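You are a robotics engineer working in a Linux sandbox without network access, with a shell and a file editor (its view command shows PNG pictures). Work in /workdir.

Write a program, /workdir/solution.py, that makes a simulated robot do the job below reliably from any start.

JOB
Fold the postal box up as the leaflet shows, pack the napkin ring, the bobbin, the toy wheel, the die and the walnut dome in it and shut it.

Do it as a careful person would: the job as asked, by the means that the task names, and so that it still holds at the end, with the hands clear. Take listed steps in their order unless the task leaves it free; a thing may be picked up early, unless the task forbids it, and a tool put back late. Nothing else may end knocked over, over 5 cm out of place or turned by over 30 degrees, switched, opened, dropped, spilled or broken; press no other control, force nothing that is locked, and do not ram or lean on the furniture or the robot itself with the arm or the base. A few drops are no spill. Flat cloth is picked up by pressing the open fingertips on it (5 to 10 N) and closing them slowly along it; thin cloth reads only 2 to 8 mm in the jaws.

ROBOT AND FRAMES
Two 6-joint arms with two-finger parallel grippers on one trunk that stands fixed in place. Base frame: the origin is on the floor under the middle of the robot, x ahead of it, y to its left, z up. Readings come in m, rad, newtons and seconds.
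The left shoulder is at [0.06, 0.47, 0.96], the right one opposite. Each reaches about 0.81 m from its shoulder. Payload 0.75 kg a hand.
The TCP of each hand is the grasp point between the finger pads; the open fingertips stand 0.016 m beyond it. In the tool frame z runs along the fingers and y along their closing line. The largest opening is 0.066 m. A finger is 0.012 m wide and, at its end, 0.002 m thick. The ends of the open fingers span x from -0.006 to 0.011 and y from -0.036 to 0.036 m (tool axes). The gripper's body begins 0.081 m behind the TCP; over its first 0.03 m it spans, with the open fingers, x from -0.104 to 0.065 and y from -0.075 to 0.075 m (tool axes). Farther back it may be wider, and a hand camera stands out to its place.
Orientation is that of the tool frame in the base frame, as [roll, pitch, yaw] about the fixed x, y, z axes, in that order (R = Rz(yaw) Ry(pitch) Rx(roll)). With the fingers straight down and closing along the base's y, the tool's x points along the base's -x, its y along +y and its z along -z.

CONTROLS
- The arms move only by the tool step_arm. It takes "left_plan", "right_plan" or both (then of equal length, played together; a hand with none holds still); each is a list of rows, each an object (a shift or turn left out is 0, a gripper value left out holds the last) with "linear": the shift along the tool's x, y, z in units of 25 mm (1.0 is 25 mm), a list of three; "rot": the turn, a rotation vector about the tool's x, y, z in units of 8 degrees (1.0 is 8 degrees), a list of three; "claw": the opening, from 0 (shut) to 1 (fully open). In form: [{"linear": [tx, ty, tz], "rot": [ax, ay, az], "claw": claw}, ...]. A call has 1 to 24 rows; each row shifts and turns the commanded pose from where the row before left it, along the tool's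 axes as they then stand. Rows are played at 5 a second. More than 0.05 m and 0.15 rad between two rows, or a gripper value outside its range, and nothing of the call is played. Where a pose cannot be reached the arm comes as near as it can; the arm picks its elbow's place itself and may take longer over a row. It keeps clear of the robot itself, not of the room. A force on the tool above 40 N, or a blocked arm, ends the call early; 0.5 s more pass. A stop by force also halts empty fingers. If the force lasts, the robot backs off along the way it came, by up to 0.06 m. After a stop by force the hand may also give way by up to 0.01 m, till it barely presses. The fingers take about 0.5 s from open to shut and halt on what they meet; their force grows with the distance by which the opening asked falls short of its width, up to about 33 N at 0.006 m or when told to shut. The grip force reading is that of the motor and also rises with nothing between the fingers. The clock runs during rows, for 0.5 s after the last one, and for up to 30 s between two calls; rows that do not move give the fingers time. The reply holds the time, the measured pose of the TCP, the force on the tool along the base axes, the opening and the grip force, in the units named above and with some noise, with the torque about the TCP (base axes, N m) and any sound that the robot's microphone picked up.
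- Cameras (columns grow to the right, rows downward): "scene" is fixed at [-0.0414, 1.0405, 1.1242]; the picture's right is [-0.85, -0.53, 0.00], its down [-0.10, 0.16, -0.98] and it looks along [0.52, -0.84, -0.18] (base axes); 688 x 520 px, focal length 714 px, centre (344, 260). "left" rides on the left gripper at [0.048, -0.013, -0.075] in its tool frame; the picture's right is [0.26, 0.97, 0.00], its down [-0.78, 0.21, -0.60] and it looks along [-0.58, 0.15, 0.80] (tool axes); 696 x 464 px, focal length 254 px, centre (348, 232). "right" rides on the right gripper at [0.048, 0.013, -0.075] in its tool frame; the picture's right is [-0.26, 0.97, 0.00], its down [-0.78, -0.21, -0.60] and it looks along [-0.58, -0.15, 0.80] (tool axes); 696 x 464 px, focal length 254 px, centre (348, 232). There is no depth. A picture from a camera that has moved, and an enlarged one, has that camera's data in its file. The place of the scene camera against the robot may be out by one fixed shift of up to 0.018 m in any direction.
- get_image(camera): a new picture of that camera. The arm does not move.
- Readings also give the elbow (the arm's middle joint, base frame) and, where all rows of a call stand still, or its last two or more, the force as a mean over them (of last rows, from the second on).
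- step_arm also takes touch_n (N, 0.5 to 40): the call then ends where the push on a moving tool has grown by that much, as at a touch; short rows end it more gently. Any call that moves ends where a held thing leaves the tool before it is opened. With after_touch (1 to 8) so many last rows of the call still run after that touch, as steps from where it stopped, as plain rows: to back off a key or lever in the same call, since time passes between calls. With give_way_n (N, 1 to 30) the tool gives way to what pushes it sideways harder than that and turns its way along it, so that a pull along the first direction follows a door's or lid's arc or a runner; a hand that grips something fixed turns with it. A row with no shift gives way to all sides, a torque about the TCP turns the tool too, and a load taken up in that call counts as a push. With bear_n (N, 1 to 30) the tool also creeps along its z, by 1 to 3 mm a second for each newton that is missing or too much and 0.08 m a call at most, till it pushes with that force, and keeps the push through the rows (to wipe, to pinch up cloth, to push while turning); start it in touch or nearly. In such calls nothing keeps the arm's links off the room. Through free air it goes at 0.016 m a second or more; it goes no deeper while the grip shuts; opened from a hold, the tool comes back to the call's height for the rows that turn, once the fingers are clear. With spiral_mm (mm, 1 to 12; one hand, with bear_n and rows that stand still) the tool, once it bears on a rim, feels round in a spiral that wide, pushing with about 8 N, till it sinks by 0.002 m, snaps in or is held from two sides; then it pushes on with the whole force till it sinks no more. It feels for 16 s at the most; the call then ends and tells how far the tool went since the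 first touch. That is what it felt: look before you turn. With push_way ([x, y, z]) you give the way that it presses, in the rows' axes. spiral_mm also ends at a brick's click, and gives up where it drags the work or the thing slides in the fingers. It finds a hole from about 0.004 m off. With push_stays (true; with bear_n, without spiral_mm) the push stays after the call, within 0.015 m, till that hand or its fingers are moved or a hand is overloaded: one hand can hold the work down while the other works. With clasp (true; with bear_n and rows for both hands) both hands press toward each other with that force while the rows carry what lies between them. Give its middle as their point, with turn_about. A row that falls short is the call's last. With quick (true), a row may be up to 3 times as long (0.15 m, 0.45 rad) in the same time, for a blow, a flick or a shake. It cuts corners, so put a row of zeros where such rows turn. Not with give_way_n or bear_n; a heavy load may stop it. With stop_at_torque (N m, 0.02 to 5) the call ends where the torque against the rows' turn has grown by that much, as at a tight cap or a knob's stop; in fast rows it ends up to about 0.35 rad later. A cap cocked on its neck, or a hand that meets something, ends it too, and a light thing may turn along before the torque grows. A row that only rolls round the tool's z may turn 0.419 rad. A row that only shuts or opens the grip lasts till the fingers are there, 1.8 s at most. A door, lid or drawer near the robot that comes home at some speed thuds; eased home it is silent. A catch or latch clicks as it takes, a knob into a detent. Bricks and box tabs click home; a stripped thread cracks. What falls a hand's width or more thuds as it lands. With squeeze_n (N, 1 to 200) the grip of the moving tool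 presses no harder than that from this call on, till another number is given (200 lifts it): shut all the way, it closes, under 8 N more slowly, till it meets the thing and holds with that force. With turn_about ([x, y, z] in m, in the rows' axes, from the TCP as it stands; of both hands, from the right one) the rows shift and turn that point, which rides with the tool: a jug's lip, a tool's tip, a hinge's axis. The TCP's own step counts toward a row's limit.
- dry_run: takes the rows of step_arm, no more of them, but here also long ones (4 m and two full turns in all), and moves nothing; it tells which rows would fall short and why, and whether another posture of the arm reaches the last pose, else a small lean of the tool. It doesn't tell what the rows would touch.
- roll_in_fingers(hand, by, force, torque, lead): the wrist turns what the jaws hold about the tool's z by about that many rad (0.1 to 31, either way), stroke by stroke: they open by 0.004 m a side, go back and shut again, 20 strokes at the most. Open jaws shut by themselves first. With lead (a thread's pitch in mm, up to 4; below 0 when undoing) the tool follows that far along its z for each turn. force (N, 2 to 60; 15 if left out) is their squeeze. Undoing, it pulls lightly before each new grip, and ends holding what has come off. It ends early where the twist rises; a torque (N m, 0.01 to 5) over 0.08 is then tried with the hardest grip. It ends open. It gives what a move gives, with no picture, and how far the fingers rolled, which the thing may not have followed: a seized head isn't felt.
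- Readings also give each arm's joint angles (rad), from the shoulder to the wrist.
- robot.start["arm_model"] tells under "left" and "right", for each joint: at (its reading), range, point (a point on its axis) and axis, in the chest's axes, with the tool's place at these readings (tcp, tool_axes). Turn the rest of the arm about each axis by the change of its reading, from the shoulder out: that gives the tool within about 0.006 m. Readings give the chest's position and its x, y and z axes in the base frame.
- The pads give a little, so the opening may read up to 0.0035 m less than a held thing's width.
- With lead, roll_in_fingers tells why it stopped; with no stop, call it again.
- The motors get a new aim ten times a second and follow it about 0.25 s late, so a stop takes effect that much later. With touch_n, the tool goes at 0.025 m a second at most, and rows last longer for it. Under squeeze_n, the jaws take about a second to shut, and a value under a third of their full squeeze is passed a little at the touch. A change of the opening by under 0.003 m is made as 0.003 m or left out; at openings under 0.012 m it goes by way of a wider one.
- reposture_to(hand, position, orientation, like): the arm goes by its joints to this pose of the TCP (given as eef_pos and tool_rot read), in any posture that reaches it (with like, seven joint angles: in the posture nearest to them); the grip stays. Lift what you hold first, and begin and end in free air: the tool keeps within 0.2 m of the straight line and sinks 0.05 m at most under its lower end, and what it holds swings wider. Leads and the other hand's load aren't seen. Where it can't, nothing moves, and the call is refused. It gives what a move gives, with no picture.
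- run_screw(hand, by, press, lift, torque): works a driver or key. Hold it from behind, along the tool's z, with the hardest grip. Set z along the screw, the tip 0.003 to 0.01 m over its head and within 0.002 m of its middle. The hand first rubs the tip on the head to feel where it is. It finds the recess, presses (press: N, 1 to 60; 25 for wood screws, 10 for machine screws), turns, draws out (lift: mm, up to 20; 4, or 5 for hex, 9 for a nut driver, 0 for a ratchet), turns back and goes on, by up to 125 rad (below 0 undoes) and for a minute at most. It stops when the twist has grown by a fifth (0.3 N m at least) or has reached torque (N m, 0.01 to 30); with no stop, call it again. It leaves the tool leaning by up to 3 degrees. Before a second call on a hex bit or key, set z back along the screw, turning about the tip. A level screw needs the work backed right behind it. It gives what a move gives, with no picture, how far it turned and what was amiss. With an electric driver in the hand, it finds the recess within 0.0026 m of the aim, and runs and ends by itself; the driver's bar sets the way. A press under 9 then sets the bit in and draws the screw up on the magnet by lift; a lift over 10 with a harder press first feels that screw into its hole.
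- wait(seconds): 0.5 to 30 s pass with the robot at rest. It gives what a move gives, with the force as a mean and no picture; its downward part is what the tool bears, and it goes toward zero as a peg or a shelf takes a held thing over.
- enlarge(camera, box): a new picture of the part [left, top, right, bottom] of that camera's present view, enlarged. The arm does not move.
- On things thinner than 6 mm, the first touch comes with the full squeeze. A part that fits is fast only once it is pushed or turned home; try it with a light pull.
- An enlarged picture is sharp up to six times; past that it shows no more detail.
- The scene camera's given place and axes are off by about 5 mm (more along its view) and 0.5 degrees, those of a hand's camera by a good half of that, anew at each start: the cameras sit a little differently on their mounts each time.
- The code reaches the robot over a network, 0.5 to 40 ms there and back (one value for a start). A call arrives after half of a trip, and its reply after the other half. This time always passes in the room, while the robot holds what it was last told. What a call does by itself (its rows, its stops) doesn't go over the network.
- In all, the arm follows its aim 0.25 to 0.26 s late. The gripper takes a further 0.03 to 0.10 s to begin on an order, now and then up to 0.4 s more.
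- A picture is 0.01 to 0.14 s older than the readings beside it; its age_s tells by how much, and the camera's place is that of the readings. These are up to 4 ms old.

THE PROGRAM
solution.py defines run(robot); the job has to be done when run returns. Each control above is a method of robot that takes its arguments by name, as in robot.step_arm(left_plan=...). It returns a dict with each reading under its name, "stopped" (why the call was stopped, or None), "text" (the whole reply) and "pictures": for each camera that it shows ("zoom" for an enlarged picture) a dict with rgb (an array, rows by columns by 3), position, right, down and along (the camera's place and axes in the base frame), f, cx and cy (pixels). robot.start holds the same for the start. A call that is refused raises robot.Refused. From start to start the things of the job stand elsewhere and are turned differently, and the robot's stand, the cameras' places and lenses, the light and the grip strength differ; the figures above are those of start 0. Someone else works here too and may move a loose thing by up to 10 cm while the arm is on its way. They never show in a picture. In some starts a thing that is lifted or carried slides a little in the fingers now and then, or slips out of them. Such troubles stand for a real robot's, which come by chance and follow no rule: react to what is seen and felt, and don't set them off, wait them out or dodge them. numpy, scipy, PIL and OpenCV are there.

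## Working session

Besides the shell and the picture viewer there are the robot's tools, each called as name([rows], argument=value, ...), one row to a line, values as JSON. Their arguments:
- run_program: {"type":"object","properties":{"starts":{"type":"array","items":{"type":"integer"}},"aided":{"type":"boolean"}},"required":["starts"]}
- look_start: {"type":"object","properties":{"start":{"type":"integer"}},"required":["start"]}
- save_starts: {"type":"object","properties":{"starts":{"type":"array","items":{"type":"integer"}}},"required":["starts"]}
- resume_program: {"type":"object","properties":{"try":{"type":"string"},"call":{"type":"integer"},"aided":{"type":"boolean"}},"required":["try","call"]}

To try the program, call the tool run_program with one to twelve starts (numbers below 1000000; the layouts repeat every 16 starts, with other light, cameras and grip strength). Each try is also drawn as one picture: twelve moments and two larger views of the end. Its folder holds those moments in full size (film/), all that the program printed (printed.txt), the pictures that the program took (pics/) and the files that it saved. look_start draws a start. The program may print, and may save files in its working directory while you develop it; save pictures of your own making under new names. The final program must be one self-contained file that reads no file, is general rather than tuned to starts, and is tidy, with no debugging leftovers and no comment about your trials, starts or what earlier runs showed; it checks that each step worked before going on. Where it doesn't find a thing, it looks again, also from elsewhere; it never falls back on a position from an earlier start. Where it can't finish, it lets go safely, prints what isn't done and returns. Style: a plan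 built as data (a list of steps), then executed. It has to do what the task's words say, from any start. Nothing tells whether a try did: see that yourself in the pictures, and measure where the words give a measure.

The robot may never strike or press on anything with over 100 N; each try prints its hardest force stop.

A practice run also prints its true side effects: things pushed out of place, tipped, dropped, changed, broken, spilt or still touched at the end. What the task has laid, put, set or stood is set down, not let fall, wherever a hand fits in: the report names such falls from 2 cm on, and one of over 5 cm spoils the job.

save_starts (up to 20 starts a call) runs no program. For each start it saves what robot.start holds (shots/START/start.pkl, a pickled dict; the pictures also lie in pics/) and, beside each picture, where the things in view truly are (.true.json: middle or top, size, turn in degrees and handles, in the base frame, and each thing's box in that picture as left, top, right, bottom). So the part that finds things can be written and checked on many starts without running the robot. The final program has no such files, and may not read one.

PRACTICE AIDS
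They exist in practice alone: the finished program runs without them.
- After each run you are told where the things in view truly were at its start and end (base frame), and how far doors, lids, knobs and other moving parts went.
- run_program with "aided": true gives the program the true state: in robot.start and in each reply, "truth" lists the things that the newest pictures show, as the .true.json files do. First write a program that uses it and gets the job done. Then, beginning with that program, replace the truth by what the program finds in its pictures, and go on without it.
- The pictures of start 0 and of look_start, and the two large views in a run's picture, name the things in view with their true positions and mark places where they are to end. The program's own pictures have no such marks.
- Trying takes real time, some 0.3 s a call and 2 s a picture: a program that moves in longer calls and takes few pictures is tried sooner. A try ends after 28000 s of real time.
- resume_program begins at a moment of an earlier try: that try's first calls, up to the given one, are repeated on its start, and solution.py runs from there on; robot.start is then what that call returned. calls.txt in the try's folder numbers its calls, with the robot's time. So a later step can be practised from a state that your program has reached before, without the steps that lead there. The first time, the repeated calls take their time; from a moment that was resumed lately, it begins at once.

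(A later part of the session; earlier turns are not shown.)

```bash
cd /workdir; cat > summ.py <<'E'
import json,pickle,sys
for s in range(16):
    st=pickle.load(open(f'shots/{s}/start.pkl','rb'))
    th={}
    for c in ('scene','right','left'):
        for t in json.load(open(f'shots/{s}/pics/000_{c}.true.json'))['things']:
            th[t['name']]=t
    print('==',s,'L',st['left_eef_pos'],'R',st['right_eef_pos'],'chest',st['chest position'], 'scene',st['pictures']['scene']['position'],st['pictures']['scene']['f'],st['pictures']['right']['f'])
    for n,t in th.items():
        if 'cross' in n or 'slotted' in n: continue
        print('   ',n,t.get('centre',t.get('top')),t.get('size',''),t.get('yaw',''),t.get('pivot',''),t.get('axis',''))
E
python3 summ.py
python3 -c "
from PIL import Image
W=Image.new('RGB',(688*2,520*2))
for k in range(4):
  W=Image.new('RGB',(688*2,520*2))
  for i in range(4):
    W.paste(Image.open(f'shots/{k*4+i}/pics/000_scene.png'),((i%2)*688,(i//2)*520))
  W.save(f'pics/sc{k}.png')
"
```

```text
== 0 L [0.3084, 0.7365, 1.0587] R [0.3431, -0.0882, 1.0255] chest [0.0003, 0.0001, 0.9599] scene [-0.0414  1.0405  1.1242] 714.3 254.3
    postal box [0.539, -0.195, 0.741] [0.163, 0.173, 0.003] 179.0  
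    napkin ring [0.47, 0.077, 0.754] [0.042, 0.042, 0.028] -84.0  
    postal box inside [0.539, -0.196, 0.743] [0.136, 0.136] 179.0  
    bobbin [0.589, 0.221, 0.756] [0.034, 0.034, 0.032] -76.0  
    toy wheel [0.591, 0.071, 0.75] [0.041, 0.041, 0.02] -118.0  
    die [0.695, 0.192, 0.755] [0.03, 0.03, 0.03] -42.0  
    walnut dome [0.663, 0.124, 0.754] [0.04, 0.04, 0.028] -111.0  
    postal box right front ear [0.438, -0.083, 0.741]   [0.436, -0.11, 0.741] [1.0, -0.02, 0.0]
    postal box right side [0.436, -0.193, 0.741]   [0.457, -0.193, 0.741] [0.02, 1.0, 0.0]
    postal box front wall [0.541, -0.086, 0.741]   [0.54, -0.108, 0.741] [1.0, -0.02, 0.0]
    postal box wall top [0.541, -0.061, 0.741]   [0.541, -0.065, 0.741] [1.0, -0.02, 0.0]
    postal box inner wall [0.541, -0.037, 0.741]   [0.541, -0.058, 0.741] [1.0, -0.02, 0.0]
== 1 L [0.3627, 0.6718, 1.0364] R [0.3712, -0.1929, 1.0275] chest [0.0002, -0.0, 0.96] scene [0.66   0.9965 1.2125] 714.3 254.3
    postal box [0.262, -0.194, 0.741] [0.163, 0.173, 0.003] 120.0  
    napkin ring [0.415, 0.015, 0.754] [0.042, 0.042, 0.028] -128.0  
    postal box inside [0.26, -0.195, 0.743] [0.136, 0.136] 120.0  
    bobbin [0.496, 0.049, 0.756] [0.034, 0.034, 0.032] -125.0  
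    toy wheel [0.463, -0.054, 0.75] [0.041, 0.041, 0.02] -127.0  
    die [0.575, -0.016, 0.755] [0.03, 0.03, 0.03] -102.0  
    walnut dome [0.571, -0.095, 0.754] [0.04, 0.04, 0.028] -138.0  
    postal box front wall [0.356, -0.141, 0.741]   [0.337, -0.152, 0.741] [0.49, -0.87, 0.0]
    postal box left front ear [0.408, -0.229, 0.741]   [0.385, -0.243, 0.741] [0.49, -0.87, 0.0]
    postal box wall top [0.377, -0.129, 0.741]   [0.374, -0.13, 0.741] [0.49, -0.87, 0.0]
    postal box inner wall [0.399, -0.116, 0.741]   [0.38, -0.127, 0.741] [0.49, -0.87, 0.0]
    leaflet [0.423, -0.413, 0.873] [0.42, 0.193, 0.265] -132.0  
    postal box left side [0.313, -0.284, 0.741]   [0.302, -0.265, 0.741] [-0.87, -0.49, 0.0]
    postal box right front ear [0.306, -0.05, 0.741]   [0.282, -0.063, 0.741] [0.49, -0.87, 0.0]
    postal box right side [0.21, -0.105, 0.741]   [0.221, -0.124, 0.741] [0.87, 0.49, 0.0]
    postal box left back ear [0.219, -0.337, 0.741]   [0.241, -0.326, 0.741] [-0.49, 0.87, 0.0]
== 2 L [0.3379, 0.1059, 0.9828] R [0.4463, -0.3094, 0.9985] chest [-0.0, -0.0, 0.96] scene [0.6032 0.5801 1.1172] 714.3 254.3
    postal box [0.293, -0.206, 0.741] [0.163, 0.173, 0.003] 138.0  
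    napkin ring [0.449, 0.036, 0.754] [0.042, 0.042, 0.028] -128.0  
    postal box inside [0.292, -0.207, 0.743] [0.136, 0.136] 138.0  
    bobbin [0.49, 0.09, 0.756] [0.034, 0.034, 0.032] -117.0  
    toy wheel [0.46, -0.045, 0.75] [0.041, 0.041, 0.02] -143.0  
    die [0.545, -0.037, 0.755] [0.03, 0.03, 0.03] -132.0  
    walnut dome [0.59, -0.097, 0.754] [0.04, 0.04, 0.028] -157.0  
    leaflet [0.411, -0.426, 0.873] [0.42, 0.193, 0.265] -135.0  
    postal box left side [0.369, -0.275, 0.741]   [0.353, -0.261, 0.741] [-0.67, -0.74, 0.0]
    postal box left front ear [0.444, -0.194, 0.741]   [0.426, -0.214, 0.741] [0.74, -0.67, 0.0]
    postal box right front ear [0.292, -0.055, 0.741]   [0.273, -0.074, 0.741] [0.74, -0.67, 0.0]
    postal box left back ear [0.296, -0.355, 0.741]   [0.314, -0.337, 0.741] [-0.74, 0.67, 0.0]
    postal box inner wall [0.4, -0.089, 0.741]   [0.385, -0.105, 0.741] [0.74, -0.67, 0.0]
    postal box wall top [0.383, -0.107, 0.741]   [0.381, -0.11, 0.741] [0.74, -0.67, 0.0]
    postal box front wall [0.366, -0.126, 0.741]   [0.352, -0.142, 0.741] [0.74, -0.67, 0.0]
    postal box back wall [0.22, -0.286, 0.741]   [0.235, -0.27, 0.741] [-0.74, 0.67, 0.0]
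== 3 L [0.3425, 0.089, 1.0383] R [0.4116, -0.3455, 1.0127] chest [0.0002, -0.0001, 0.9599] scene [0.625  0.9014 1.2276] 714.3 254.3
    postal box [0.255, -0.203, 0.741] [0.163, 0.173, 0.003] 140.0  
    napkin ring [0.468, 0.046, 0.754] [0.042, 0.042, 0.028] -119.0  
    postal box inside [0.254, -0.204, 0.743] [0.136, 0.136] 140.0  
    bobbin [0.523, 0.001, 0.756] [0.034, 0.034, 0.032] -124.0  
    toy wheel [0.474, -0.061, 0.75] [0.041, 0.041, 0.02] -117.0  
    die [0.605, -0.07, 0.755] [0.03, 0.03, 0.03] -96.0  
    walnut dome [0.562, -0.12, 0.754] [0.04, 0.04, 0.028] -128.0  
    leaflet [0.421, -0.423, 0.873] [0.42, 0.193, 0.265] -136.0  
    postal box left side [0.334, -0.269, 0.741]   [0.317, -0.255, 0.741] [-0.64, -0.77, 0.0]
    postal box left back ear [0.265, -0.352, 0.741]   [0.281, -0.333, 0.741] [-0.77, 0.64, 0.0]
    postal box left front ear [0.405, -0.184, 0.741]   [0.388, -0.206, 0.741] [0.77, -0.64, 0.0]
    postal box right front ear [0.247, -0.052, 0.741]   [0.229, -0.073, 0.741] [0.77, -0.64, 0.0]
    postal box inner wall [0.356, -0.082, 0.741]   [0.342, -0.098, 0.741] [0.77, -0.64, 0.0]
    postal box wall top [0.34, -0.101, 0.741]   [0.338, -0.104, 0.741] [0.77, -0.64, 0.0]
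    postal box back wall [0.185, -0.286, 0.741]   [0.199, -0.269, 0.741] [-0.77, 0.64, 0.0]
    postal box left lid wing [0.189, -0.427, 0.741]   [0.178, -0.415, 0.741] [-0.64, -0.77, 0.0]
== 4 L [0.3388, 0.1033, 1.0431] R [0.4058, -0.291, 1.0495] chest [0.0001, 0.0001, 0.96] scene [0.4185 0.9866 1.1395] 714.3 254.3
    postal box [0.295, -0.21, 0.741] [0.163, 0.173, 0.003] 130.0  
    napkin ring [0.428, 0.033, 0.754] [0.042, 0.042, 0.028] -147.0  
    postal box inside [0.294, -0.211, 0.743] [0.136, 0.136] 130.0  
    bobbin [0.492, 0.074, 0.756] [0.034, 0.034, 0.032] -161.0  
    toy wheel [0.491, -0.021, 0.75] [0.041, 0.041, 0.02] -155.0  
    die [0.563, -0.118, 0.755] [0.03, 0.03, 0.03] -114.0  
    walnut dome [0.592, -0.06, 0.754] [0.04, 0.04, 0.028] -144.0  
    leaflet [0.407, -0.428, 0.873] [0.42, 0.193, 0.265] -133.0  
    postal box left side [0.361, -0.289, 0.741]   [0.347, -0.272, 0.741] [-0.77, -0.64, 0.0]
    postal box left front ear [0.446, -0.218, 0.741]   [0.425, -0.236, 0.741] [0.64, -0.77, 0.0]
    postal box left back ear [0.279, -0.358, 0.742]   [0.298, -0.343, 0.742] [-0.64, 0.77, 0.0]
    postal box right front ear [0.313, -0.06, 0.741]   [0.292, -0.077, 0.741] [0.64, -0.77, 0.0]
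    postal box front wall [0.378, -0.14, 0.741]   [0.361, -0.154, 0.741] [0.64, -0.77, 0.0]
    postal box wall top [0.397, -0.124, 0.741]   [0.394, -0.127, 0.741] [0.64, -0.77, 0.0]
    postal box inner wall [0.416, -0.109, 0.741]   [0.399, -0.122, 0.741] [0.64, -0.77, 0.0]
    postal box back wall [0.212, -0.28, 0.741]   [0.229, -0.266, 0.742] [-0.64, 0.77, 0.0]
== 5 L [0.347, 0.0667, 0.9671] R [0.4389, -0.3241, 0.9694] chest [0.0, -0.0, 0.9599] scene [0.5242 0.5409 1.1579] 704.8 254.3
    postal box [0.314, -0.273, 0.741] [0.163, 0.173, 0.003] 130.0  
    napkin ring [0.455, 0.01, 0.754] [0.042, 0.042, 0.028] -165.0  
    postal box inside [0.312, -0.274, 0.743] [0.136, 0.136] 130.0  
    bobbin [0.572, -0.046, 0.756] [0.034, 0.034, 0.032] -160.0  
    toy wheel [0.501, -0.078, 0.75] [0.041, 0.041, 0.02] -154.0  
    die [0.609, -0.084, 0.755] [0.03, 0.03, 0.03] -137.0  
    walnut dome [0.552, -0.155, 0.754] [0.04, 0.04, 0.028] -124.0  
    leaflet [0.445, -0.469, 0.873] [0.42, 0.193, 0.265] -135.0  
    postal box left front ear [0.464, -0.281, 0.741]   [0.444, -0.299, 0.741] [0.64, -0.77, 0.0]
    postal box left side [0.38, -0.352, 0.741]   [0.366, -0.335, 0.741] [-0.77, -0.64, 0.0]
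    postal box front wall [0.397, -0.203, 0.741]   [0.38, -0.217, 0.741] [0.64, -0.77, 0.0]
    postal box wall top [0.416, -0.187, 0.741]   [0.413, -0.19, 0.741] [0.64, -0.77, 0.0]
    postal box inner wall [0.435, -0.172, 0.741]   [0.418, -0.185, 0.741] [0.64, -0.77, 0.0]
    postal box left back ear [0.297, -0.421, 0.741]   [0.316, -0.406, 0.741] [-0.64, 0.77, 0.0]
    postal box right front ear [0.332, -0.123, 0.741]   [0.311, -0.14, 0.741] [0.64, -0.77, 0.0]
    postal box back wall [0.23, -0.342, 0.741]   [0.247, -0.328, 0.741] [-0.64, 0.77, 0.0]
== 6 L [0.3512, 0.0441, 0.9703] R [0.3592, -0.2585, 0.997] chest [0.0, 0.0003, 0.9601] scene [0.3659 0.5915 1.2496] 714.3 254.3
    postal box [0.271, -0.194, 0.741] [0.163, 0.173, 0.003] 127.0  
    napkin ring [0.447, -0.059, 0.754] [0.042, 0.042, 0.028] -137.0  
    postal box inside [0.27, -0.195, 0.743] [0.136, 0.136] 127.0  
    bobbin [0.453, 0.067, 0.756] [0.034, 0.034, 0.032] -118.0  
    toy wheel [0.491, -0.11, 0.75] [0.041, 0.041, 0.02] -134.0  
    die [0.597, -0.049, 0.755] [0.03, 0.03, 0.03] -134.0  
    walnut dome [0.56, -0.086, 0.754] [0.04, 0.04, 0.028] -141.0  
    leaflet [0.42, -0.425, 0.873] [0.42, 0.193, 0.265] -135.0  
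    postal box right front ear [0.298, -0.045, 0.741]   [0.276, -0.061, 0.741] [0.6, -0.8, 0.0]
    postal box left side [0.332, -0.277, 0.741]   [0.32, -0.259, 0.741] [-0.8, -0.6, 0.0]
    postal box left front ear [0.421, -0.211, 0.741]   [0.4, -0.228, 0.741] [0.6, -0.8, 0.0]
    postal box inner wall [0.398, -0.1, 0.741]   [0.381, -0.112, 0.741] [0.6, -0.8, 0.0]
    postal box wall top [0.378, -0.114, 0.741]   [0.375, -0.117, 0.741] [0.6, -0.8, 0.0]
    postal box front wall [0.358, -0.129, 0.741]   [0.341, -0.142, 0.741] [0.6, -0.8, 0.0]
    postal box left back ear [0.246, -0.34, 0.741]   [0.266, -0.327, 0.741] [-0.6, 0.8, 0.0]
    postal box back wall [0.184, -0.258, 0.741]   [0.201, -0.245, 0.741] [-0.6, 0.8, 0.0]
== 7 L [0.3487, 0.0593, 0.9665] R [0.3694, -0.2765, 1.0357] chest [-0.0002, -0.0, 0.9599] scene [0.618  0.9543 1.2554] 714.3 254.3
    postal box [0.28, -0.165, 0.741] [0.163, 0.173, 0.003] 139.0  
    napkin ring [0.421, 0.006, 0.754] [0.042, 0.042, 0.028] -135.0  
    postal box inside [0.279, -0.166, 0.743] [0.136, 0.136] 139.0  
    bobbin [0.448, 0.064, 0.756] [0.034, 0.034, 0.032] -142.0  
    toy wheel [0.487, -0.058, 0.75] [0.041, 0.041, 0.02] -165.0  
    die [0.577, 0.027, 0.755] [0.03, 0.03, 0.03] -85.0  
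    walnut dome [0.567, -0.173, 0.754] [0.04, 0.04, 0.028] -126.0  
    postal box right front ear [0.274, -0.014, 0.741]   [0.255, -0.034, 0.741] [0.76, -0.65, 0.0]
    postal box inner wall [0.383, -0.045, 0.741]   [0.369, -0.062, 0.741] [0.76, -0.65, 0.0]
    postal box wall top [0.367, -0.064, 0.741]   [0.364, -0.067, 0.741] [0.76, -0.65, 0.0]
    leaflet [0.421, -0.421, 0.873] [0.42, 0.193, 0.265] -134.0  
    postal box front wall [0.35, -0.083, 0.741]   [0.336, -0.099, 0.741] [0.76, -0.65, 0.0]
    postal box left side [0.358, -0.232, 0.741]   [0.342, -0.218, 0.741] [-0.65, -0.76, 0.0]
    postal box left back ear [0.288, -0.314, 0.741]   [0.304, -0.296, 0.741] [-0.76, 0.65, 0.0]
    postal box right side [0.202, -0.098, 0.741]   [0.218, -0.112, 0.741] [0.65, 0.76, 0.0]
    postal box left front ear [0.43, -0.148, 0.741]   [0.413, -0.17, 0.741] [0.76, -0.65, 0.0]
== 8 L [0.3476, 0.067, 1.0049] R [0.4272, -0.3152, 0.979] chest [0.0001, -0.0, 0.9598] scene [0.2853 1.0329 1.1602] 714.3 254.3
    postal box [0.265, -0.175, 0.741] [0.163, 0.173, 0.003] 138.0  
    napkin ring [0.471, -0.032, 0.754] [0.042, 0.042, 0.028] -155.0  
    postal box inside [0.264, -0.176, 0.743] [0.136, 0.136] 138.0  
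    bobbin [0.555, 0.063, 0.756] [0.034, 0.034, 0.032] -162.0  
    toy wheel [0.509, -0.136, 0.75] [0.041, 0.041, 0.02] -169.0  
    die [0.579, -0.002, 0.755] [0.03, 0.03, 0.03] -113.0  
    walnut dome [0.568, -0.097, 0.754] [0.04, 0.04, 0.028] -155.0  
    leaflet [0.44, -0.408, 0.873] [0.42, 0.193, 0.265] -136.0  
    postal box left side [0.342, -0.244, 0.741]   [0.326, -0.229, 0.741] [-0.66, -0.75, 0.0]
    postal box left front ear [0.415, -0.161, 0.741]   [0.397, -0.182, 0.741] [0.75, -0.66, 0.0]
    postal box left back ear [0.27, -0.324, 0.741]   [0.287, -0.306, 0.741] [-0.75, 0.66, 0.0]
    postal box right front ear [0.261, -0.024, 0.741]   [0.242, -0.044, 0.741] [0.75, -0.66, 0.0]
    postal box inner wall [0.369, -0.057, 0.741]   [0.355, -0.073, 0.741] [0.75, -0.66, 0.0]
    postal box wall top [0.353, -0.076, 0.741]   [0.351, -0.078, 0.741] [0.75, -0.66, 0.0]
    postal box front wall [0.337, -0.094, 0.741]   [0.322, -0.11, 0.741] [0.75, -0.66, 0.0]
    postal box back wall [0.193, -0.256, 0.741]   [0.207, -0.24, 0.741] [-0.75, 0.66, 0.0]
== 9 L [0.3482, 0.0607, 0.9758] R [0.3945, -0.2899, 1.0144] chest [0.0, 0.0001, 0.96] scene [0.7101 0.9267 1.2057] 714.3 254.3
    postal box [0.305, -0.189, 0.741] [0.163, 0.173, 0.003] 125.0  
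    napkin ring [0.467, -0.006, 0.754] [0.042, 0.042, 0.028] -119.0  
    postal box inside [0.303, -0.19, 0.743] [0.136, 0.136] 125.0  
    bobbin [0.499, 0.078, 0.756] [0.034, 0.034, 0.032] -147.0  
    toy wheel [0.503, -0.073, 0.75] [0.041, 0.041, 0.02] -99.0  
    die [0.617, -0.068, 0.755] [0.03, 0.03, 0.03] -158.0  
    walnut dome [0.568, -0.173, 0.754] [0.04, 0.04, 0.028] -121.0  
    leaflet [0.418, -0.435, 0.873] [0.42, 0.193, 0.265] -135.0  
    postal box right front ear [0.336, -0.042, 0.741]   [0.313, -0.057, 0.741] [0.57, -0.82, 0.0]
    postal box left side [0.364, -0.274, 0.741]   [0.351, -0.256, 0.741] [-0.82, -0.57, 0.0]
    postal box left front ear [0.454, -0.21, 0.741]   [0.432, -0.227, 0.741] [0.57, -0.82, 0.0]
    postal box inner wall [0.434, -0.099, 0.741]   [0.416, -0.111, 0.741] [0.57, -0.82, 0.0]
    postal box wall top [0.414, -0.113, 0.741]   [0.411, -0.115, 0.741] [0.57, -0.82, 0.0]
    postal box left back ear [0.276, -0.335, 0.741]   [0.296, -0.322, 0.741] [-0.57, 0.82, 0.0]
    postal box right side [0.245, -0.105, 0.741]   [0.258, -0.123, 0.741] [0.82, 0.57, 0.0]
    postal box front wall [0.393, -0.127, 0.741]   [0.376, -0.14, 0.741] [0.57, -0.82, 0.0]
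== 10 L [0.286, 0.0476, 1.0499] R [0.4281, -0.3505, 1.0054] chest [-0.0001, 0.0001, 0.96] scene [0.5618 0.9001 1.3443] 714.3 254.3
    postal box [0.258, -0.25, 0.741] [0.163, 0.173, 0.003] 133.0  
    napkin ring [0.496, -0.037, 0.754] [0.042, 0.042, 0.028] -132.0  
    postal box inside [0.257, -0.252, 0.743] [0.136, 0.136] 133.0  
    bobbin [0.514, 0.044, 0.756] [0.034, 0.034, 0.032] -129.0  
    toy wheel [0.485, -0.138, 0.75] [0.041, 0.041, 0.02] -158.0  
    die [0.576, 0.009, 0.755] [0.03, 0.03, 0.03] -133.0  
    walnut dome [0.561, -0.088, 0.754] [0.04, 0.04, 0.028] -121.0  
    leaflet [0.41, -0.431, 0.873] [0.42, 0.193, 0.265] -135.0  
    postal box left front ear [0.409, -0.252, 0.741]   [0.39, -0.271, 0.741] [0.68, -0.74, 0.0]
    postal box left side [0.328, -0.326, 0.741]   [0.313, -0.31, 0.741] [-0.74, -0.68, 0.0]
    postal box left back ear [0.249, -0.399, 0.741]   [0.267, -0.383, 0.741] [-0.68, 0.74, 0.0]
    postal box front wall [0.338, -0.177, 0.741]   [0.322, -0.192, 0.741] [0.68, -0.74, 0.0]
    postal box wall top [0.356, -0.16, 0.741]   [0.354, -0.163, 0.741] [0.68, -0.74, 0.0]
    postal box inner wall [0.374, -0.144, 0.741]   [0.359, -0.158, 0.741] [0.68, -0.74, 0.0]
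    postal box right front ear [0.27, -0.1, 0.741]   [0.249, -0.118, 0.741] [0.68, -0.74, 0.0]
    postal box back wall [0.179, -0.324, 0.741]   [0.194, -0.309, 0.741] [-0.68, 0.74, 0.0]
== 11 L [0.2837, 0.0612, 1.0485] R [0.3134, -0.1645, 1.0453] chest [0.0, 0.0001, 0.96] scene [0.7026 0.5908 1.1071] 714.3 254.3
    postal box [0.317, -0.192, 0.741] [0.163, 0.173, 0.003] 139.0  
    napkin ring [0.454, 0.048, 0.754] [0.042, 0.042, 0.028] -151.0  
    postal box inside [0.316, -0.193, 0.743] [0.136, 0.136] 139.0  
    bobbin [0.566, 0.068, 0.756] [0.034, 0.034, 0.032] -143.0  
    toy wheel [0.487, -0.028, 0.75] [0.041, 0.041, 0.02] -164.0  
    die [0.603, -0.064, 0.755] [0.03, 0.03, 0.03] -113.0  
    walnut dome [0.541, -0.111, 0.754] [0.04, 0.04, 0.028] -99.0  
    postal box right side [0.239, -0.125, 0.741]   [0.255, -0.139, 0.741] [0.65, 0.76, 0.0]
    postal box front wall [0.388, -0.11, 0.741]   [0.374, -0.126, 0.741] [0.76, -0.65, 0.0]
    postal box right front ear [0.311, -0.041, 0.741]   [0.293, -0.061, 0.741] [0.76, -0.65, 0.0]
    postal box wall top [0.404, -0.091, 0.741]   [0.402, -0.094, 0.741] [0.76, -0.65, 0.0]
    postal box left side [0.395, -0.259, 0.741]   [0.379, -0.245, 0.741] [-0.65, -0.76, 0.0]
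    postal box back wall [0.246, -0.274, 0.741]   [0.261, -0.257, 0.741] [-0.76, 0.65, 0.0]
    postal box inner wall [0.42, -0.072, 0.741]   [0.406, -0.088, 0.741] [0.76, -0.65, 0.0]
    postal box left front ear [0.467, -0.175, 0.741]   [0.45, -0.196, 0.741] [0.76, -0.65, 0.0]
    postal box right back ear [0.169, -0.206, 0.741]   [0.184, -0.187, 0.741] [-0.76, 0.65, 0.0]
== 12 L [0.2868, 0.0462, 1.0722] R [0.3862, -0.3283, 1.0352] chest [0.0, -0.0001, 0.96] scene [0.5026 0.583  1.2382] 682.8 254.3
    postal box [0.277, -0.225, 0.741] [0.163, 0.173, 0.003] 135.0  
    napkin ring [0.415, -0.021, 0.754] [0.042, 0.042, 0.028] -156.0  
    postal box inside [0.276, -0.227, 0.743] [0.136, 0.136] 135.0  
    bobbin [0.515, 0.066, 0.756] [0.034, 0.034, 0.032] -105.0  
    toy wheel [0.492, -0.065, 0.75] [0.041, 0.041, 0.02] -113.0  
    die [0.546, -0.118, 0.755] [0.03, 0.03, 0.03] -159.0  
    walnut dome [0.606, -0.071, 0.754] [0.04, 0.04, 0.028] -168.0  
    leaflet [0.399, -0.445, 0.873] [0.42, 0.193, 0.265] -136.0  
    postal box left side [0.35, -0.299, 0.741]   [0.335, -0.283, 0.741] [-0.71, -0.71, 0.0]
    postal box left front ear [0.428, -0.221, 0.741]   [0.41, -0.24, 0.741] [0.71, -0.71, 0.0]
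    postal box left back ear [0.274, -0.374, 0.741]   [0.292, -0.358, 0.741] [-0.71, 0.71, 0.0]
    postal box front wall [0.354, -0.149, 0.741]   [0.339, -0.164, 0.741] [0.71, -0.71, 0.0]
    postal box back wall [0.201, -0.302, 0.741]   [0.216, -0.287, 0.741] [-0.71, 0.71, 0.0]
    postal box wall top [0.372, -0.132, 0.741]   [0.369, -0.134, 0.741] [0.71, -0.71, 0.0]
    postal box right front ear [0.283, -0.075, 0.741]   [0.263, -0.093, 0.741] [0.71, -0.71, 0.0]
    postal box inner wall [0.389, -0.114, 0.741]   [0.374, -0.129, 0.741] [0.71, -0.71, 0.0]
== 13 L [0.2892, 0.0198, 1.0419] R [0.3645, -0.31, 1.0537] chest [0.0002, -0.0, 0.9599] scene [0.3996 0.6416 1.1344] 714.3 254.3
    postal box [0.27, -0.239, 0.741] [0.163, 0.173, 0.003] 124.0  
    napkin ring [0.471, -0.063, 0.754] [0.042, 0.042, 0.028] -118.0  
    postal box inside [0.269, -0.24, 0.743] [0.136, 0.136] 124.0  
    bobbin [0.488, 0.062, 0.756] [0.034, 0.034, 0.032] -115.0  
    toy wheel [0.36, -0.028, 0.75] [0.041, 0.041, 0.02] -165.0  
    die [0.533, -0.163, 0.755] [0.03, 0.03, 0.03] -89.0  
    walnut dome [0.569, -0.092, 0.754] [0.04, 0.04, 0.028] -126.0  
    leaflet [0.42, -0.425, 0.873] [0.42, 0.193, 0.265] -135.0  
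    postal box left side [0.327, -0.325, 0.741]   [0.315, -0.307, 0.741] [-0.83, -0.55, 0.0]
    postal box left front ear [0.419, -0.264, 0.741]   [0.397, -0.28, 0.742] [0.55, -0.83, 0.0]
    postal box right front ear [0.306, -0.092, 0.741]   [0.282, -0.107, 0.741] [0.55, -0.83, 0.0]
    postal box front wall [0.361, -0.179, 0.741]   [0.343, -0.191, 0.741] [0.55, -0.83, 0.0]
    postal box wall top [0.381, -0.166, 0.741]   [0.378, -0.168, 0.741] [0.55, -0.83, 0.0]
    postal box left back ear [0.237, -0.384, 0.741]   [0.258, -0.372, 0.741] [-0.55, 0.83, 0.0]
    postal box inner wall [0.402, -0.152, 0.742]   [0.384, -0.164, 0.741] [0.55, -0.83, 0.0]
    postal box right side [0.213, -0.153, 0.741]   [0.225, -0.171, 0.741] [0.83, 0.55, 0.0]
== 14 L [0.3604, 0.2126, 1.0451] R [0.3824, -0.168, 0.9842] chest [0.0001, 0.0, 0.96] scene [-0.2644 -1.4712  1.4679] 714.3 254.3
    postal box [0.531, -0.196, 0.741] [0.163, 0.173, 0.003] -175.0  
    napkin ring [0.456, 0.033, 0.754] [0.042, 0.042, 0.028] -90.0  
    postal box inside [0.531, -0.197, 0.743] [0.136, 0.136] -175.0  
    bobbin [0.549, 0.169, 0.756] [0.034, 0.034, 0.032] -86.0  
    toy wheel [0.604, 0.059, 0.75] [0.041, 0.041, 0.02] -82.0  
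    die [0.572, 0.23, 0.755] [0.03, 0.03, 0.03] -72.0  
    walnut dome [0.642, 0.137, 0.754] [0.04, 0.04, 0.028] -84.0  
    postal box right side [0.428, -0.205, 0.741]   [0.449, -0.203, 0.741] [-0.09, 1.0, 0.0]
    postal box right front ear [0.418, -0.095, 0.741]   [0.42, -0.122, 0.741] [1.0, 0.09, 0.0]
    postal box right back ear [0.438, -0.312, 0.741]   [0.435, -0.288, 0.741] [-1.0, -0.09, 0.0]
    postal box front wall [0.521, -0.088, 0.741]   [0.523, -0.109, 0.741] [1.0, 0.09, 0.0]
    postal box wall top [0.519, -0.063, 0.741]   [0.519, -0.067, 0.741] [1.0, 0.09, 0.0]
    postal box inner wall [0.517, -0.039, 0.741]   [0.519, -0.06, 0.741] [1.0, 0.09, 0.0]
    postal box back wall [0.54, -0.304, 0.741]   [0.538, -0.282, 0.741] [-1.0, -0.09, 0.0]
    brass corner pin [0.299, 0.433, 0.788] [0.011, 0.011, 0.085] -90.0  
== 15 L [0.3461, 0.0771, 1.0245] R [0.3862, -0.268, 0.973] chest [0.0001, 0.0001, 0.9602] scene [0.5438 0.9932 1.1131] 714.3 254.3
    postal box [0.308, -0.209, 0.741] [0.163, 0.173, 0.003] 140.0  
    napkin ring [0.46, 0.038, 0.754] [0.042, 0.042, 0.028] -167.0  
    postal box inside [0.307, -0.211, 0.743] [0.136, 0.136] 140.0  
    bobbin [0.519, 0.08, 0.756] [0.034, 0.034, 0.032] -146.0  
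    toy wheel [0.514, -0.096, 0.75] [0.041, 0.041, 0.02] -135.0  
    die [0.545, 0.003, 0.755] [0.03, 0.03, 0.03] -97.0  
    walnut dome [0.591, -0.114, 0.754] [0.04, 0.04, 0.028] -120.0  
    leaflet [0.424, -0.413, 0.873] [0.42, 0.193, 0.265] -133.0  
    postal box left side [0.388, -0.276, 0.741]   [0.371, -0.262, 0.741] [-0.64, -0.77, 0.0]
    postal box left front ear [0.458, -0.191, 0.741]   [0.441, -0.212, 0.741] [0.77, -0.64, 0.0]
    postal box left back ear [0.319, -0.358, 0.741]   [0.335, -0.34, 0.741] [-0.77, 0.64, 0.0]
    postal box front wall [0.378, -0.126, 0.741]   [0.364, -0.143, 0.741] [0.77, -0.64, 0.0]
    postal box back wall [0.239, -0.293, 0.741]   [0.253, -0.276, 0.741] [-0.77, 0.64, 0.0]
    postal box wall top [0.394, -0.107, 0.741]   [0.391, -0.11, 0.741] [0.77, -0.64, 0.0]
    postal box inner wall [0.409, -0.088, 0.741]   [0.396, -0.105, 0.741] [0.77, -0.64, 0.0]
    postal box right side [0.229, -0.143, 0.741]   [0.246, -0.157, 0.741] [0.64, 0.77, 0.0]
```

View /workdir/pics/sc0.png

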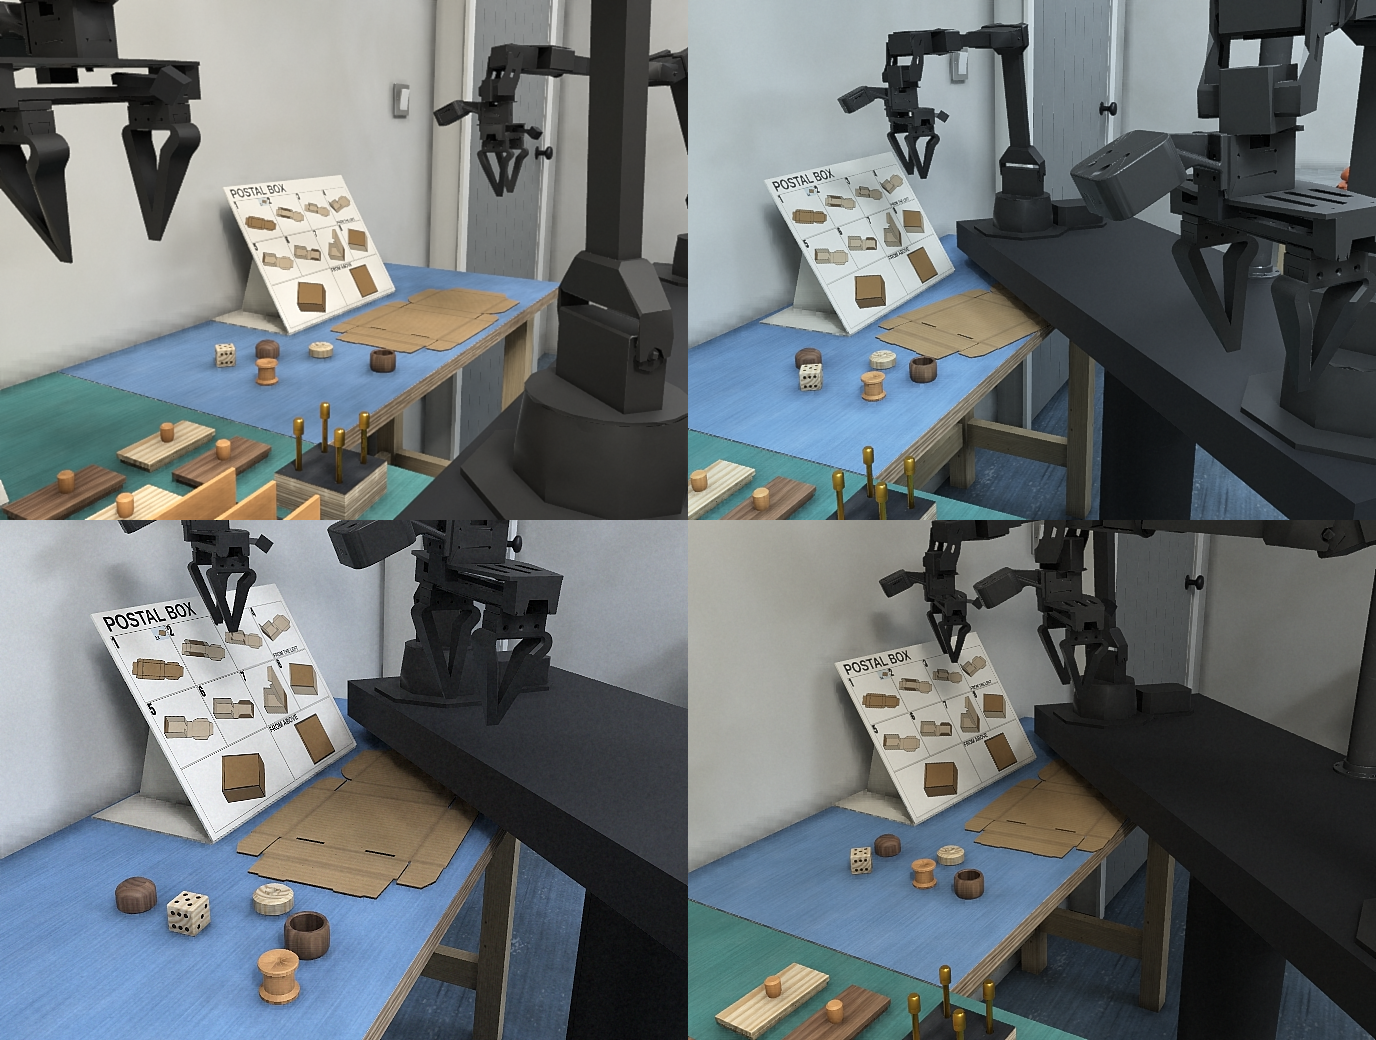

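View /workdir/pics/sc3.png

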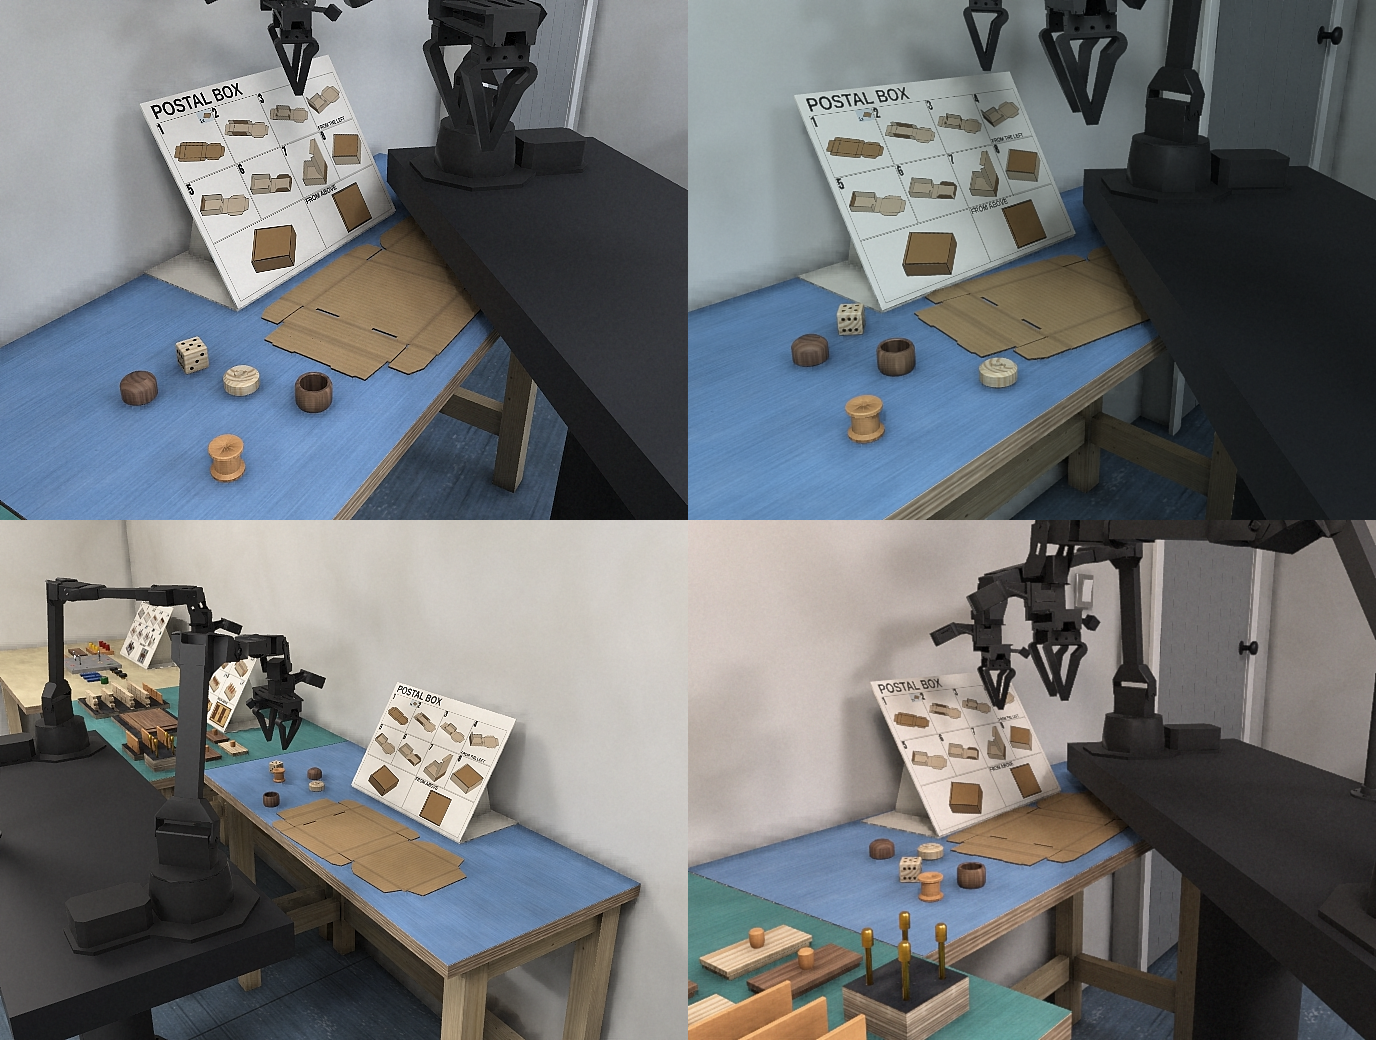

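```bash
cd /workdir; cat > solution.py <<'E'
def run(robot):
    for box in ([100,60,400,320],[120,90,260,190],[240,70,380,170],[130,150,280,240],[250,120,390,220],[180,190,390,300],[220,230,470,380]):
        r=robot.enlarge(camera="scene",box=box)
        print(r["text"])
    r=robot.get_image(camera="right")
    print(r.keys())
    print(r["text"])
    for t in r.get("truth",[]): print(t)
    for t in robot.start.get("truth",[]): print(t)
    print([a for a in dir(robot)])
E
```

```text
(no output)
```

run_program(starts=[13], aided=true)

```text
start 13: the program ran to its end; ended at 0 s after 8 calls; force stops 0; side effects: none; picture: runs/002_start13/film.png
truly, at the start (base frame, m): postal box middle [0.27, -0.239, 0.741], turned 124.0 degrees; napkin ring middle [0.471, -0.063, 0.754], turned -118.0 degrees; postal box inside top [0.269, -0.24, 0.743], turned 124.0 degrees; bobbin middle [0.488, 0.062, 0.756], turned -115.0 degrees; toy wheel middle [0.36, -0.028, 0.75], turned -165.0 degrees; die middle [0.533, -0.163, 0.755], turned -89.0 degrees; walnut dome middle [0.569, -0.092, 0.754], turned -126.0 degrees; leaflet middle [0.42, -0.425, 0.873], turned -135.0 degrees; postal box left side middle [0.327, -0.325, 0.741], turned to 0.0 degrees (shut 90.0, open 0.0); postal box left front ear middle [0.419, -0.264, 0.741], turned to -0.0 degrees (shut 90.0, open 0.0); postal box right front ear middle [0.306, -0.092, 0.741], turned to -0.0 degrees (shut 90.0, open 0.0); postal box front wall middle [0.361, -0.179, 0.741], turned to -0.0 degrees (shut 90.0, open 0.0); postal box wall top middle [0.381, -0.166, 0.741], turned to -0.0 degrees (shut 90.0, open 0.0); postal box left back ear middle [0.237, -0.384, 0.741], turned to 0.0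 degrees (shut 90.0, open 0.0); postal box inner wall middle [0.402, -0.152, 0.742], turned to 0.0 degrees (shut 90.0, open 0.0); postal box right side middle [0.213, -0.153, 0.741], turned to 0.0 degrees (shut 90.0, open 0.0)
truly, at the end (base frame, m): postal box middle [0.27, -0.239, 0.741], turned 124.0 degrees; napkin ring middle [0.471, -0.063, 0.754], turned -118.0 degrees; postal box inside top [0.269, -0.24, 0.743], turned 124.0 degrees; bobbin middle [0.488, 0.062, 0.756], turned -115.0 degrees; toy wheel middle [0.36, -0.028, 0.75], turned -165.0 degrees; die middle [0.533, -0.163, 0.755], turned -89.0 degrees; walnut dome middle [0.569, -0.092, 0.754], turned -126.0 degrees; leaflet middle [0.42, -0.425, 0.873], turned -135.0 degrees; postal box left side middle [0.327, -0.325, 0.741], turned to 0.0 degrees (shut 90.0, open 0.0); postal box left front ear middle [0.419, -0.264, 0.741], turned to -0.0 degrees (shut 90.0, open 0.0); postal box right front ear middle [0.306, -0.092, 0.741], turned to -0.0 degrees (shut 90.0, open 0.0); postal box front wall middle [0.361, -0.179, 0.741], turned to -0.0 degrees (shut 90.0, open 0.0); postal box wall top middle [0.381, -0.166, 0.741], turned to -0.0 degrees (shut 90.0, open 0.0); postal box left back ear middle [0.237, -0.384, 0.741], turned to 0.0 degrees (shut 90.0, open 0.0); postal box inner wall middle [0.402, -0.152, 0.742], turned to 0.0 degrees (shut 90.0, open 0.0); postal box right side middle [0.213, -0.153, 0.741], turned to 0.0 degrees (shut 90.0, open 0.0)
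truly, parts that move: postal box left side turns from 90 (shut) to 0 (open) degrees: 0 at the start, 0 to 0 on the way, 0 at the end; postal box left front ear turns from 90 (shut) to 0 (open) degrees: -0 at the start, -0 to -0 on the way, -0 at the end; postal box right front ear turns from 90 (shut) to 0 (open) degrees: -0 at the start, -0 to -0 on the way, -0 at the end; postal box front wall turns from 90 (shut) to 0 (open) degrees: -0 at the start, -0 to -0 on the way, -0 at the end; postal box wall top turns from 90 (shut) to 0 (open) degrees: -0 at the start, -0 to -0 on the way, -0 at the end; postal box left back ear turns from 90 (shut) to 0 (open) degrees: 0 at the start, 0 to 0 on the way, 0 at the end; postal box inner wall turns from 90 (shut) to 0 (open) degrees: 0 at the start, 0 to 0 on the way, 0 at the end; postal box right side turns from 90 (shut) to 0 (open) degrees: 0 at the start, 0 to 0 on the way, 0 at the end
 'die', 'centre': [0.533, -0.163, 0.755], 'size': [0.03, 0.03, 0.03], 'yaw': -89.0, 'tilt': 0, 'foot_top_z': [0.74, 0.77]}
{'name': 'walnut dome', 'centre': [0.569, -0.092, 0.754], 'size': [0.04, 0.04, 0.028], 'yaw': -126.0, 'tilt': 0, 'foot_top_z': [0.74, 0.768]}
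{'name': 'leaflet', 'centre': [0.42, -0.425, 0.873], 'size': [0.42, 0.193, 0.265], 'yaw': -135.0, 'tilt': 0, 'foot_top_z': [0.74, 1.005]}
{'name': 'postal box left side', 'centre': [0.327, -0.325, 0.741], 'moves': 'turns', 'axis': [-0.83, -0.55, 0.0], 'pivot': [0.315, -0.307, 0.741], 'now': 0.0, 'shut_open': [90.0, 0.0]}
{'name': 'postal box left front ear', 'centre': [0.419, -0.264, 0.741], 'handles': [[0.432, -0.245, 0.741]], 'moves': 'turns', 'axis': [0.55, -0.83, 0.0], 'pivot': [0.397, -0.28, 0.742], 'now': -0.0, 'shut_open': [90.0, 0.0]}
{'name': 'postal box right front ear', 'centre': [0.306, -0.092, 0.741], 'handles': [[0.325, -0.084, 0.741]], 'moves': 'turns', 'axis': [0.55, -0.83, 0.0], 'pivot': [0.282, -0.107, 0.741], 'now': -0.0, 'shut_open': [90.0, 0.0]}
{'name': 'postal box front wall', 'centre': [0.361, -0.179, 0.741], 'moves': 'turns', 'axis': [0.55, -0.83, 0.0], 'pivot': [0.343, -0.191, 0.741], 'now': -0.0, 'shut_open': [90.0, 0.0]}
{'name': 'postal box wall top', 'centre': [0.381, -0.166, 0.741], 'moves': 'turns', 'axis': [0.55, -0.83, 0.0], 'pivot': [0.378, -0.168, 0.741], 'now': -0.0, 'shut_open': [90.0, 0.0]}
{'name': 'postal box left back ear', 'centre': [0.237, -0.384, 0.741], 'handles': [[0.218, -0.387, 0.741]], 'moves': 'turns', 'axis': [-0.55, 0.83, 0.0], 'pivot': [0.258, -0.372, 0.741], 'now': 0.0, 'shut_open': [90.0, 0.0]}
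{'name': 'postal box inner wall', 'centre': [0.402, -0.152, 0.742], 'handles': [[0.413, -0.145, 0.742]], 'moves': 'turns', 'axis': [0.55, -0.83, 0.0], 'pivot': [0.384, -0.164, 0.741], 'now': 0.0, 'shut_open': [90.0, 0.0]}
{'name': 'postal box right side', 'centre': [0.213, -0.153, 0.741], 'moves': 'turns', 'axis': [0.83, 0.55, 0.0], 'pivot': [0.225, -0.171, 0.741], 'now': 0.0, 'shut_open': [90.0, 0.0]}
['Refused', '__class__', '__delattr__', '__dict__', '__dir__', '__doc__', '__eq__', '__firstlineno__', '__format__', '__ge__', '__getattr__', '__getattribute__', '__getstate__', '__gt__', '__hash__', '__init__', '__init_subclass__', '__le__', '__lt__', '__module__', '__ne__', '__new__', '__reduce__', '__reduce_ex__', '__repr__', '__setattr__', '__sizeof__', '__static_attributes__', '__str__', '__subclasshook__', '__weakref__', '_answer', '_n', 'start']
```

```bash
cd /workdir; ls -R runs/002_start13; cat runs/002_start13/calls.txt; head -c 3000 runs/002_start13/printed.txt
```

```text
runs/002_start13:
calls.txt
film
film.png
pics
printed.txt
solution.py

runs/002_start13/film:
00_0s.png
01_0s.png
02_0s.png
03_0s.png
04_0s.png
05_0s.png
06_0s.png
07_0s.png
08_0s.png
09_0s.png
10_0s.png
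11_0s.png

runs/002_start13/pics:
000_left.json
000_left.png
000_right.json
000_right.png
000_scene.json
000_scene.png
001_zoom.json
001_zoom.png
002_zoom.json
002_zoom.png
003_zoom.json
003_zoom.png
004_zoom.json
004_zoom.png
005_zoom.json
005_zoom.png
006_zoom.json
006_zoom.png
007_zoom.json
007_zoom.png
008_right.json
008_right.png
1 0.0 s enlarge
2 0.1 s enlarge
3 0.1 s enlarge
4 0.1 s enlarge
5 0.1 s enlarge
6 0.1 s enlarge
7 0.1 s enlarge
8 0.1 s get_image
2.00 times; it has an f, cx and cy of its own
4.91 times; it has an f, cx and cy of its own
4.91 times; it has an f, cx and cy of its own
4.59 times; it has an f, cx and cy of its own
4.91 times; it has an f, cx and cy of its own
3.28 times; it has an f, cx and cy of its own
2.75 times; it has an f, cx and cy of its own
dict_keys(['stopped', 'text', 'taken', 'truth', 'pictures'])
taken
{'name': 'postal box', 'centre': [0.27, -0.239, 0.741], 'size': [0.163, 0.173, 0.003], 'yaw': 124.0, 'tilt': 0, 'foot_top_z': [0.74, 0.743]}
{'name': 'napkin ring', 'centre': [0.471, -0.063, 0.754], 'size': [0.042, 0.042, 0.028], 'yaw': -118.0, 'tilt': 0, 'foot_top_z': [0.74, 0.768]}
{'name': 'postal box inside', 'top': [0.269, -0.24, 0.743], 'size': [0.136, 0.136], 'yaw': 124.0}
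{'name': 'bobbin', 'centre': [0.488, 0.062, 0.756], 'size': [0.034, 0.034, 0.032], 'yaw': -115.0, 'tilt': 0, 'foot_top_z': [0.74, 0.772]}
{'name': 'toy wheel', 'centre': [0.36, -0.028, 0.75], 'size': [0.041, 0.041, 0.02], 'yaw': -165.0, 'tilt': 0, 'foot_top_z': [0.74, 0.76]}
{'name': 'die', 'centre': [0.533, -0.163, 0.755], 'size': [0.03, 0.03, 0.03], 'yaw': -89.0, 'tilt': 0, 'foot_top_z': [0.74, 0.77]}
{'name': 'walnut dome', 'centre': [0.569, -0.092, 0.754], 'size': [0.04, 0.04, 0.028], 'yaw': -126.0, 'tilt': 0, 'foot_top_z': [0.74, 0.768]}
{'name': 'leaflet', 'centre': [0.42, -0.425, 0.873], 'size': [0.42, 0.193, 0.265], 'yaw': -135.0, 'tilt': 0, 'foot_top_z': [0.74, 1.005]}
{'name': 'postal box left side', 'centre': [0.327, -0.325, 0.741], 'moves': 'turns', 'axis': [-0.83, -0.55, 0.0], 'pivot': [0.315, -0.307, 0.741], 'now': 0.0, 'shut_open': [90.0, 0.0]}
{'name': 'postal box left front ear', 'centre': [0.419, -0.264, 0.741], 'handles': [[0.432, -0.245, 0.741]], 'moves': 'turns', 'axis': [0.55, -0.83, 0.0], 'pivot': [0.397, -0.28, 0.742], 'now': -0.0, 'shut_open': [90.0, 0.0]}
{'name': 'postal box right front ear', 'centre': [0.306, -0.092, 0.741], 'handles': [[0.325, -0.084, 0.741]], 'moves': 'turns', 'axis': [0.55, -0.83, 0.0], 'pivot': [0.282, -0.107, 0.741], 'now': -0.0, 'shut_open': [90.0, 0.0]}
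{'name': 'postal box front wall', 'centre': [0.361, -0.179, 0.741], 'moves': 'turns', 'axis': [0.55, -0.83, 0.0], 'pivot': [0.343, -0.191, 0.741], 'now': -0.0, 'shut_open': [90.0, 0.0]}
{'name': 'postal box wall top', 'centre': [0.381, -0.166, 0.741], 'moves': 'turns', 'axis': [0.55, -0.83, 0.0], 'pivot': [0.378, -0.168, 0.741], 'now': -0.0, 'shut_open': [90.0, 0.0]}
{'name': 'postal box left back ear', 'centre': [0.237, -0.384, 0.741], 'handles': [[0.218, -0.387, 0.741]], 'moves': 'turns', 'axis': [-0.55, 0.83, 0.0], 'pivot': [0.258, -0.372, 0.741], 'now': 0.0, 'shut_open': [90.0, 0.0]}
{'name': 'postal box inner wall', 'centre': [0.402, -0.152, 0.742], 'handles': [[0.413, -0.145, 0.742]], 'moves': 'turns', 'axis': [0.55, -0.83, 0.0], 'pivot': [0.384, -0.164, 0.741], 'now': 0.0, 'shut_open': [90.0, 0.0]}
{'name': 'postal box right side', 'centre': [0.213, -0.153, 0.741], 'moves': 'turns',
```

```bash
cd /workdir; python3 -c "
from PIL import Image
W=Image.new('RGB',(688*2,520*2))
for i in range(4):
    W.paste(Image.open(f'runs/002_start13/pics/00{i+2}_zoom.png'),((i%2)*688,(i//2)*520))
W.save(f'pics/a.png')
W=Image.new('RGB',(688*2,520*2))
for i,n in enumerate(['001_zoom','006_zoom','007_zoom','008_right']):
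    W.paste(Image.open(f'runs/002_start13/pics/{n}.png'),((i%2)*688,(i//2)*520))
W.save(f'pics/b.png')
"
```

```text
(no output)
```

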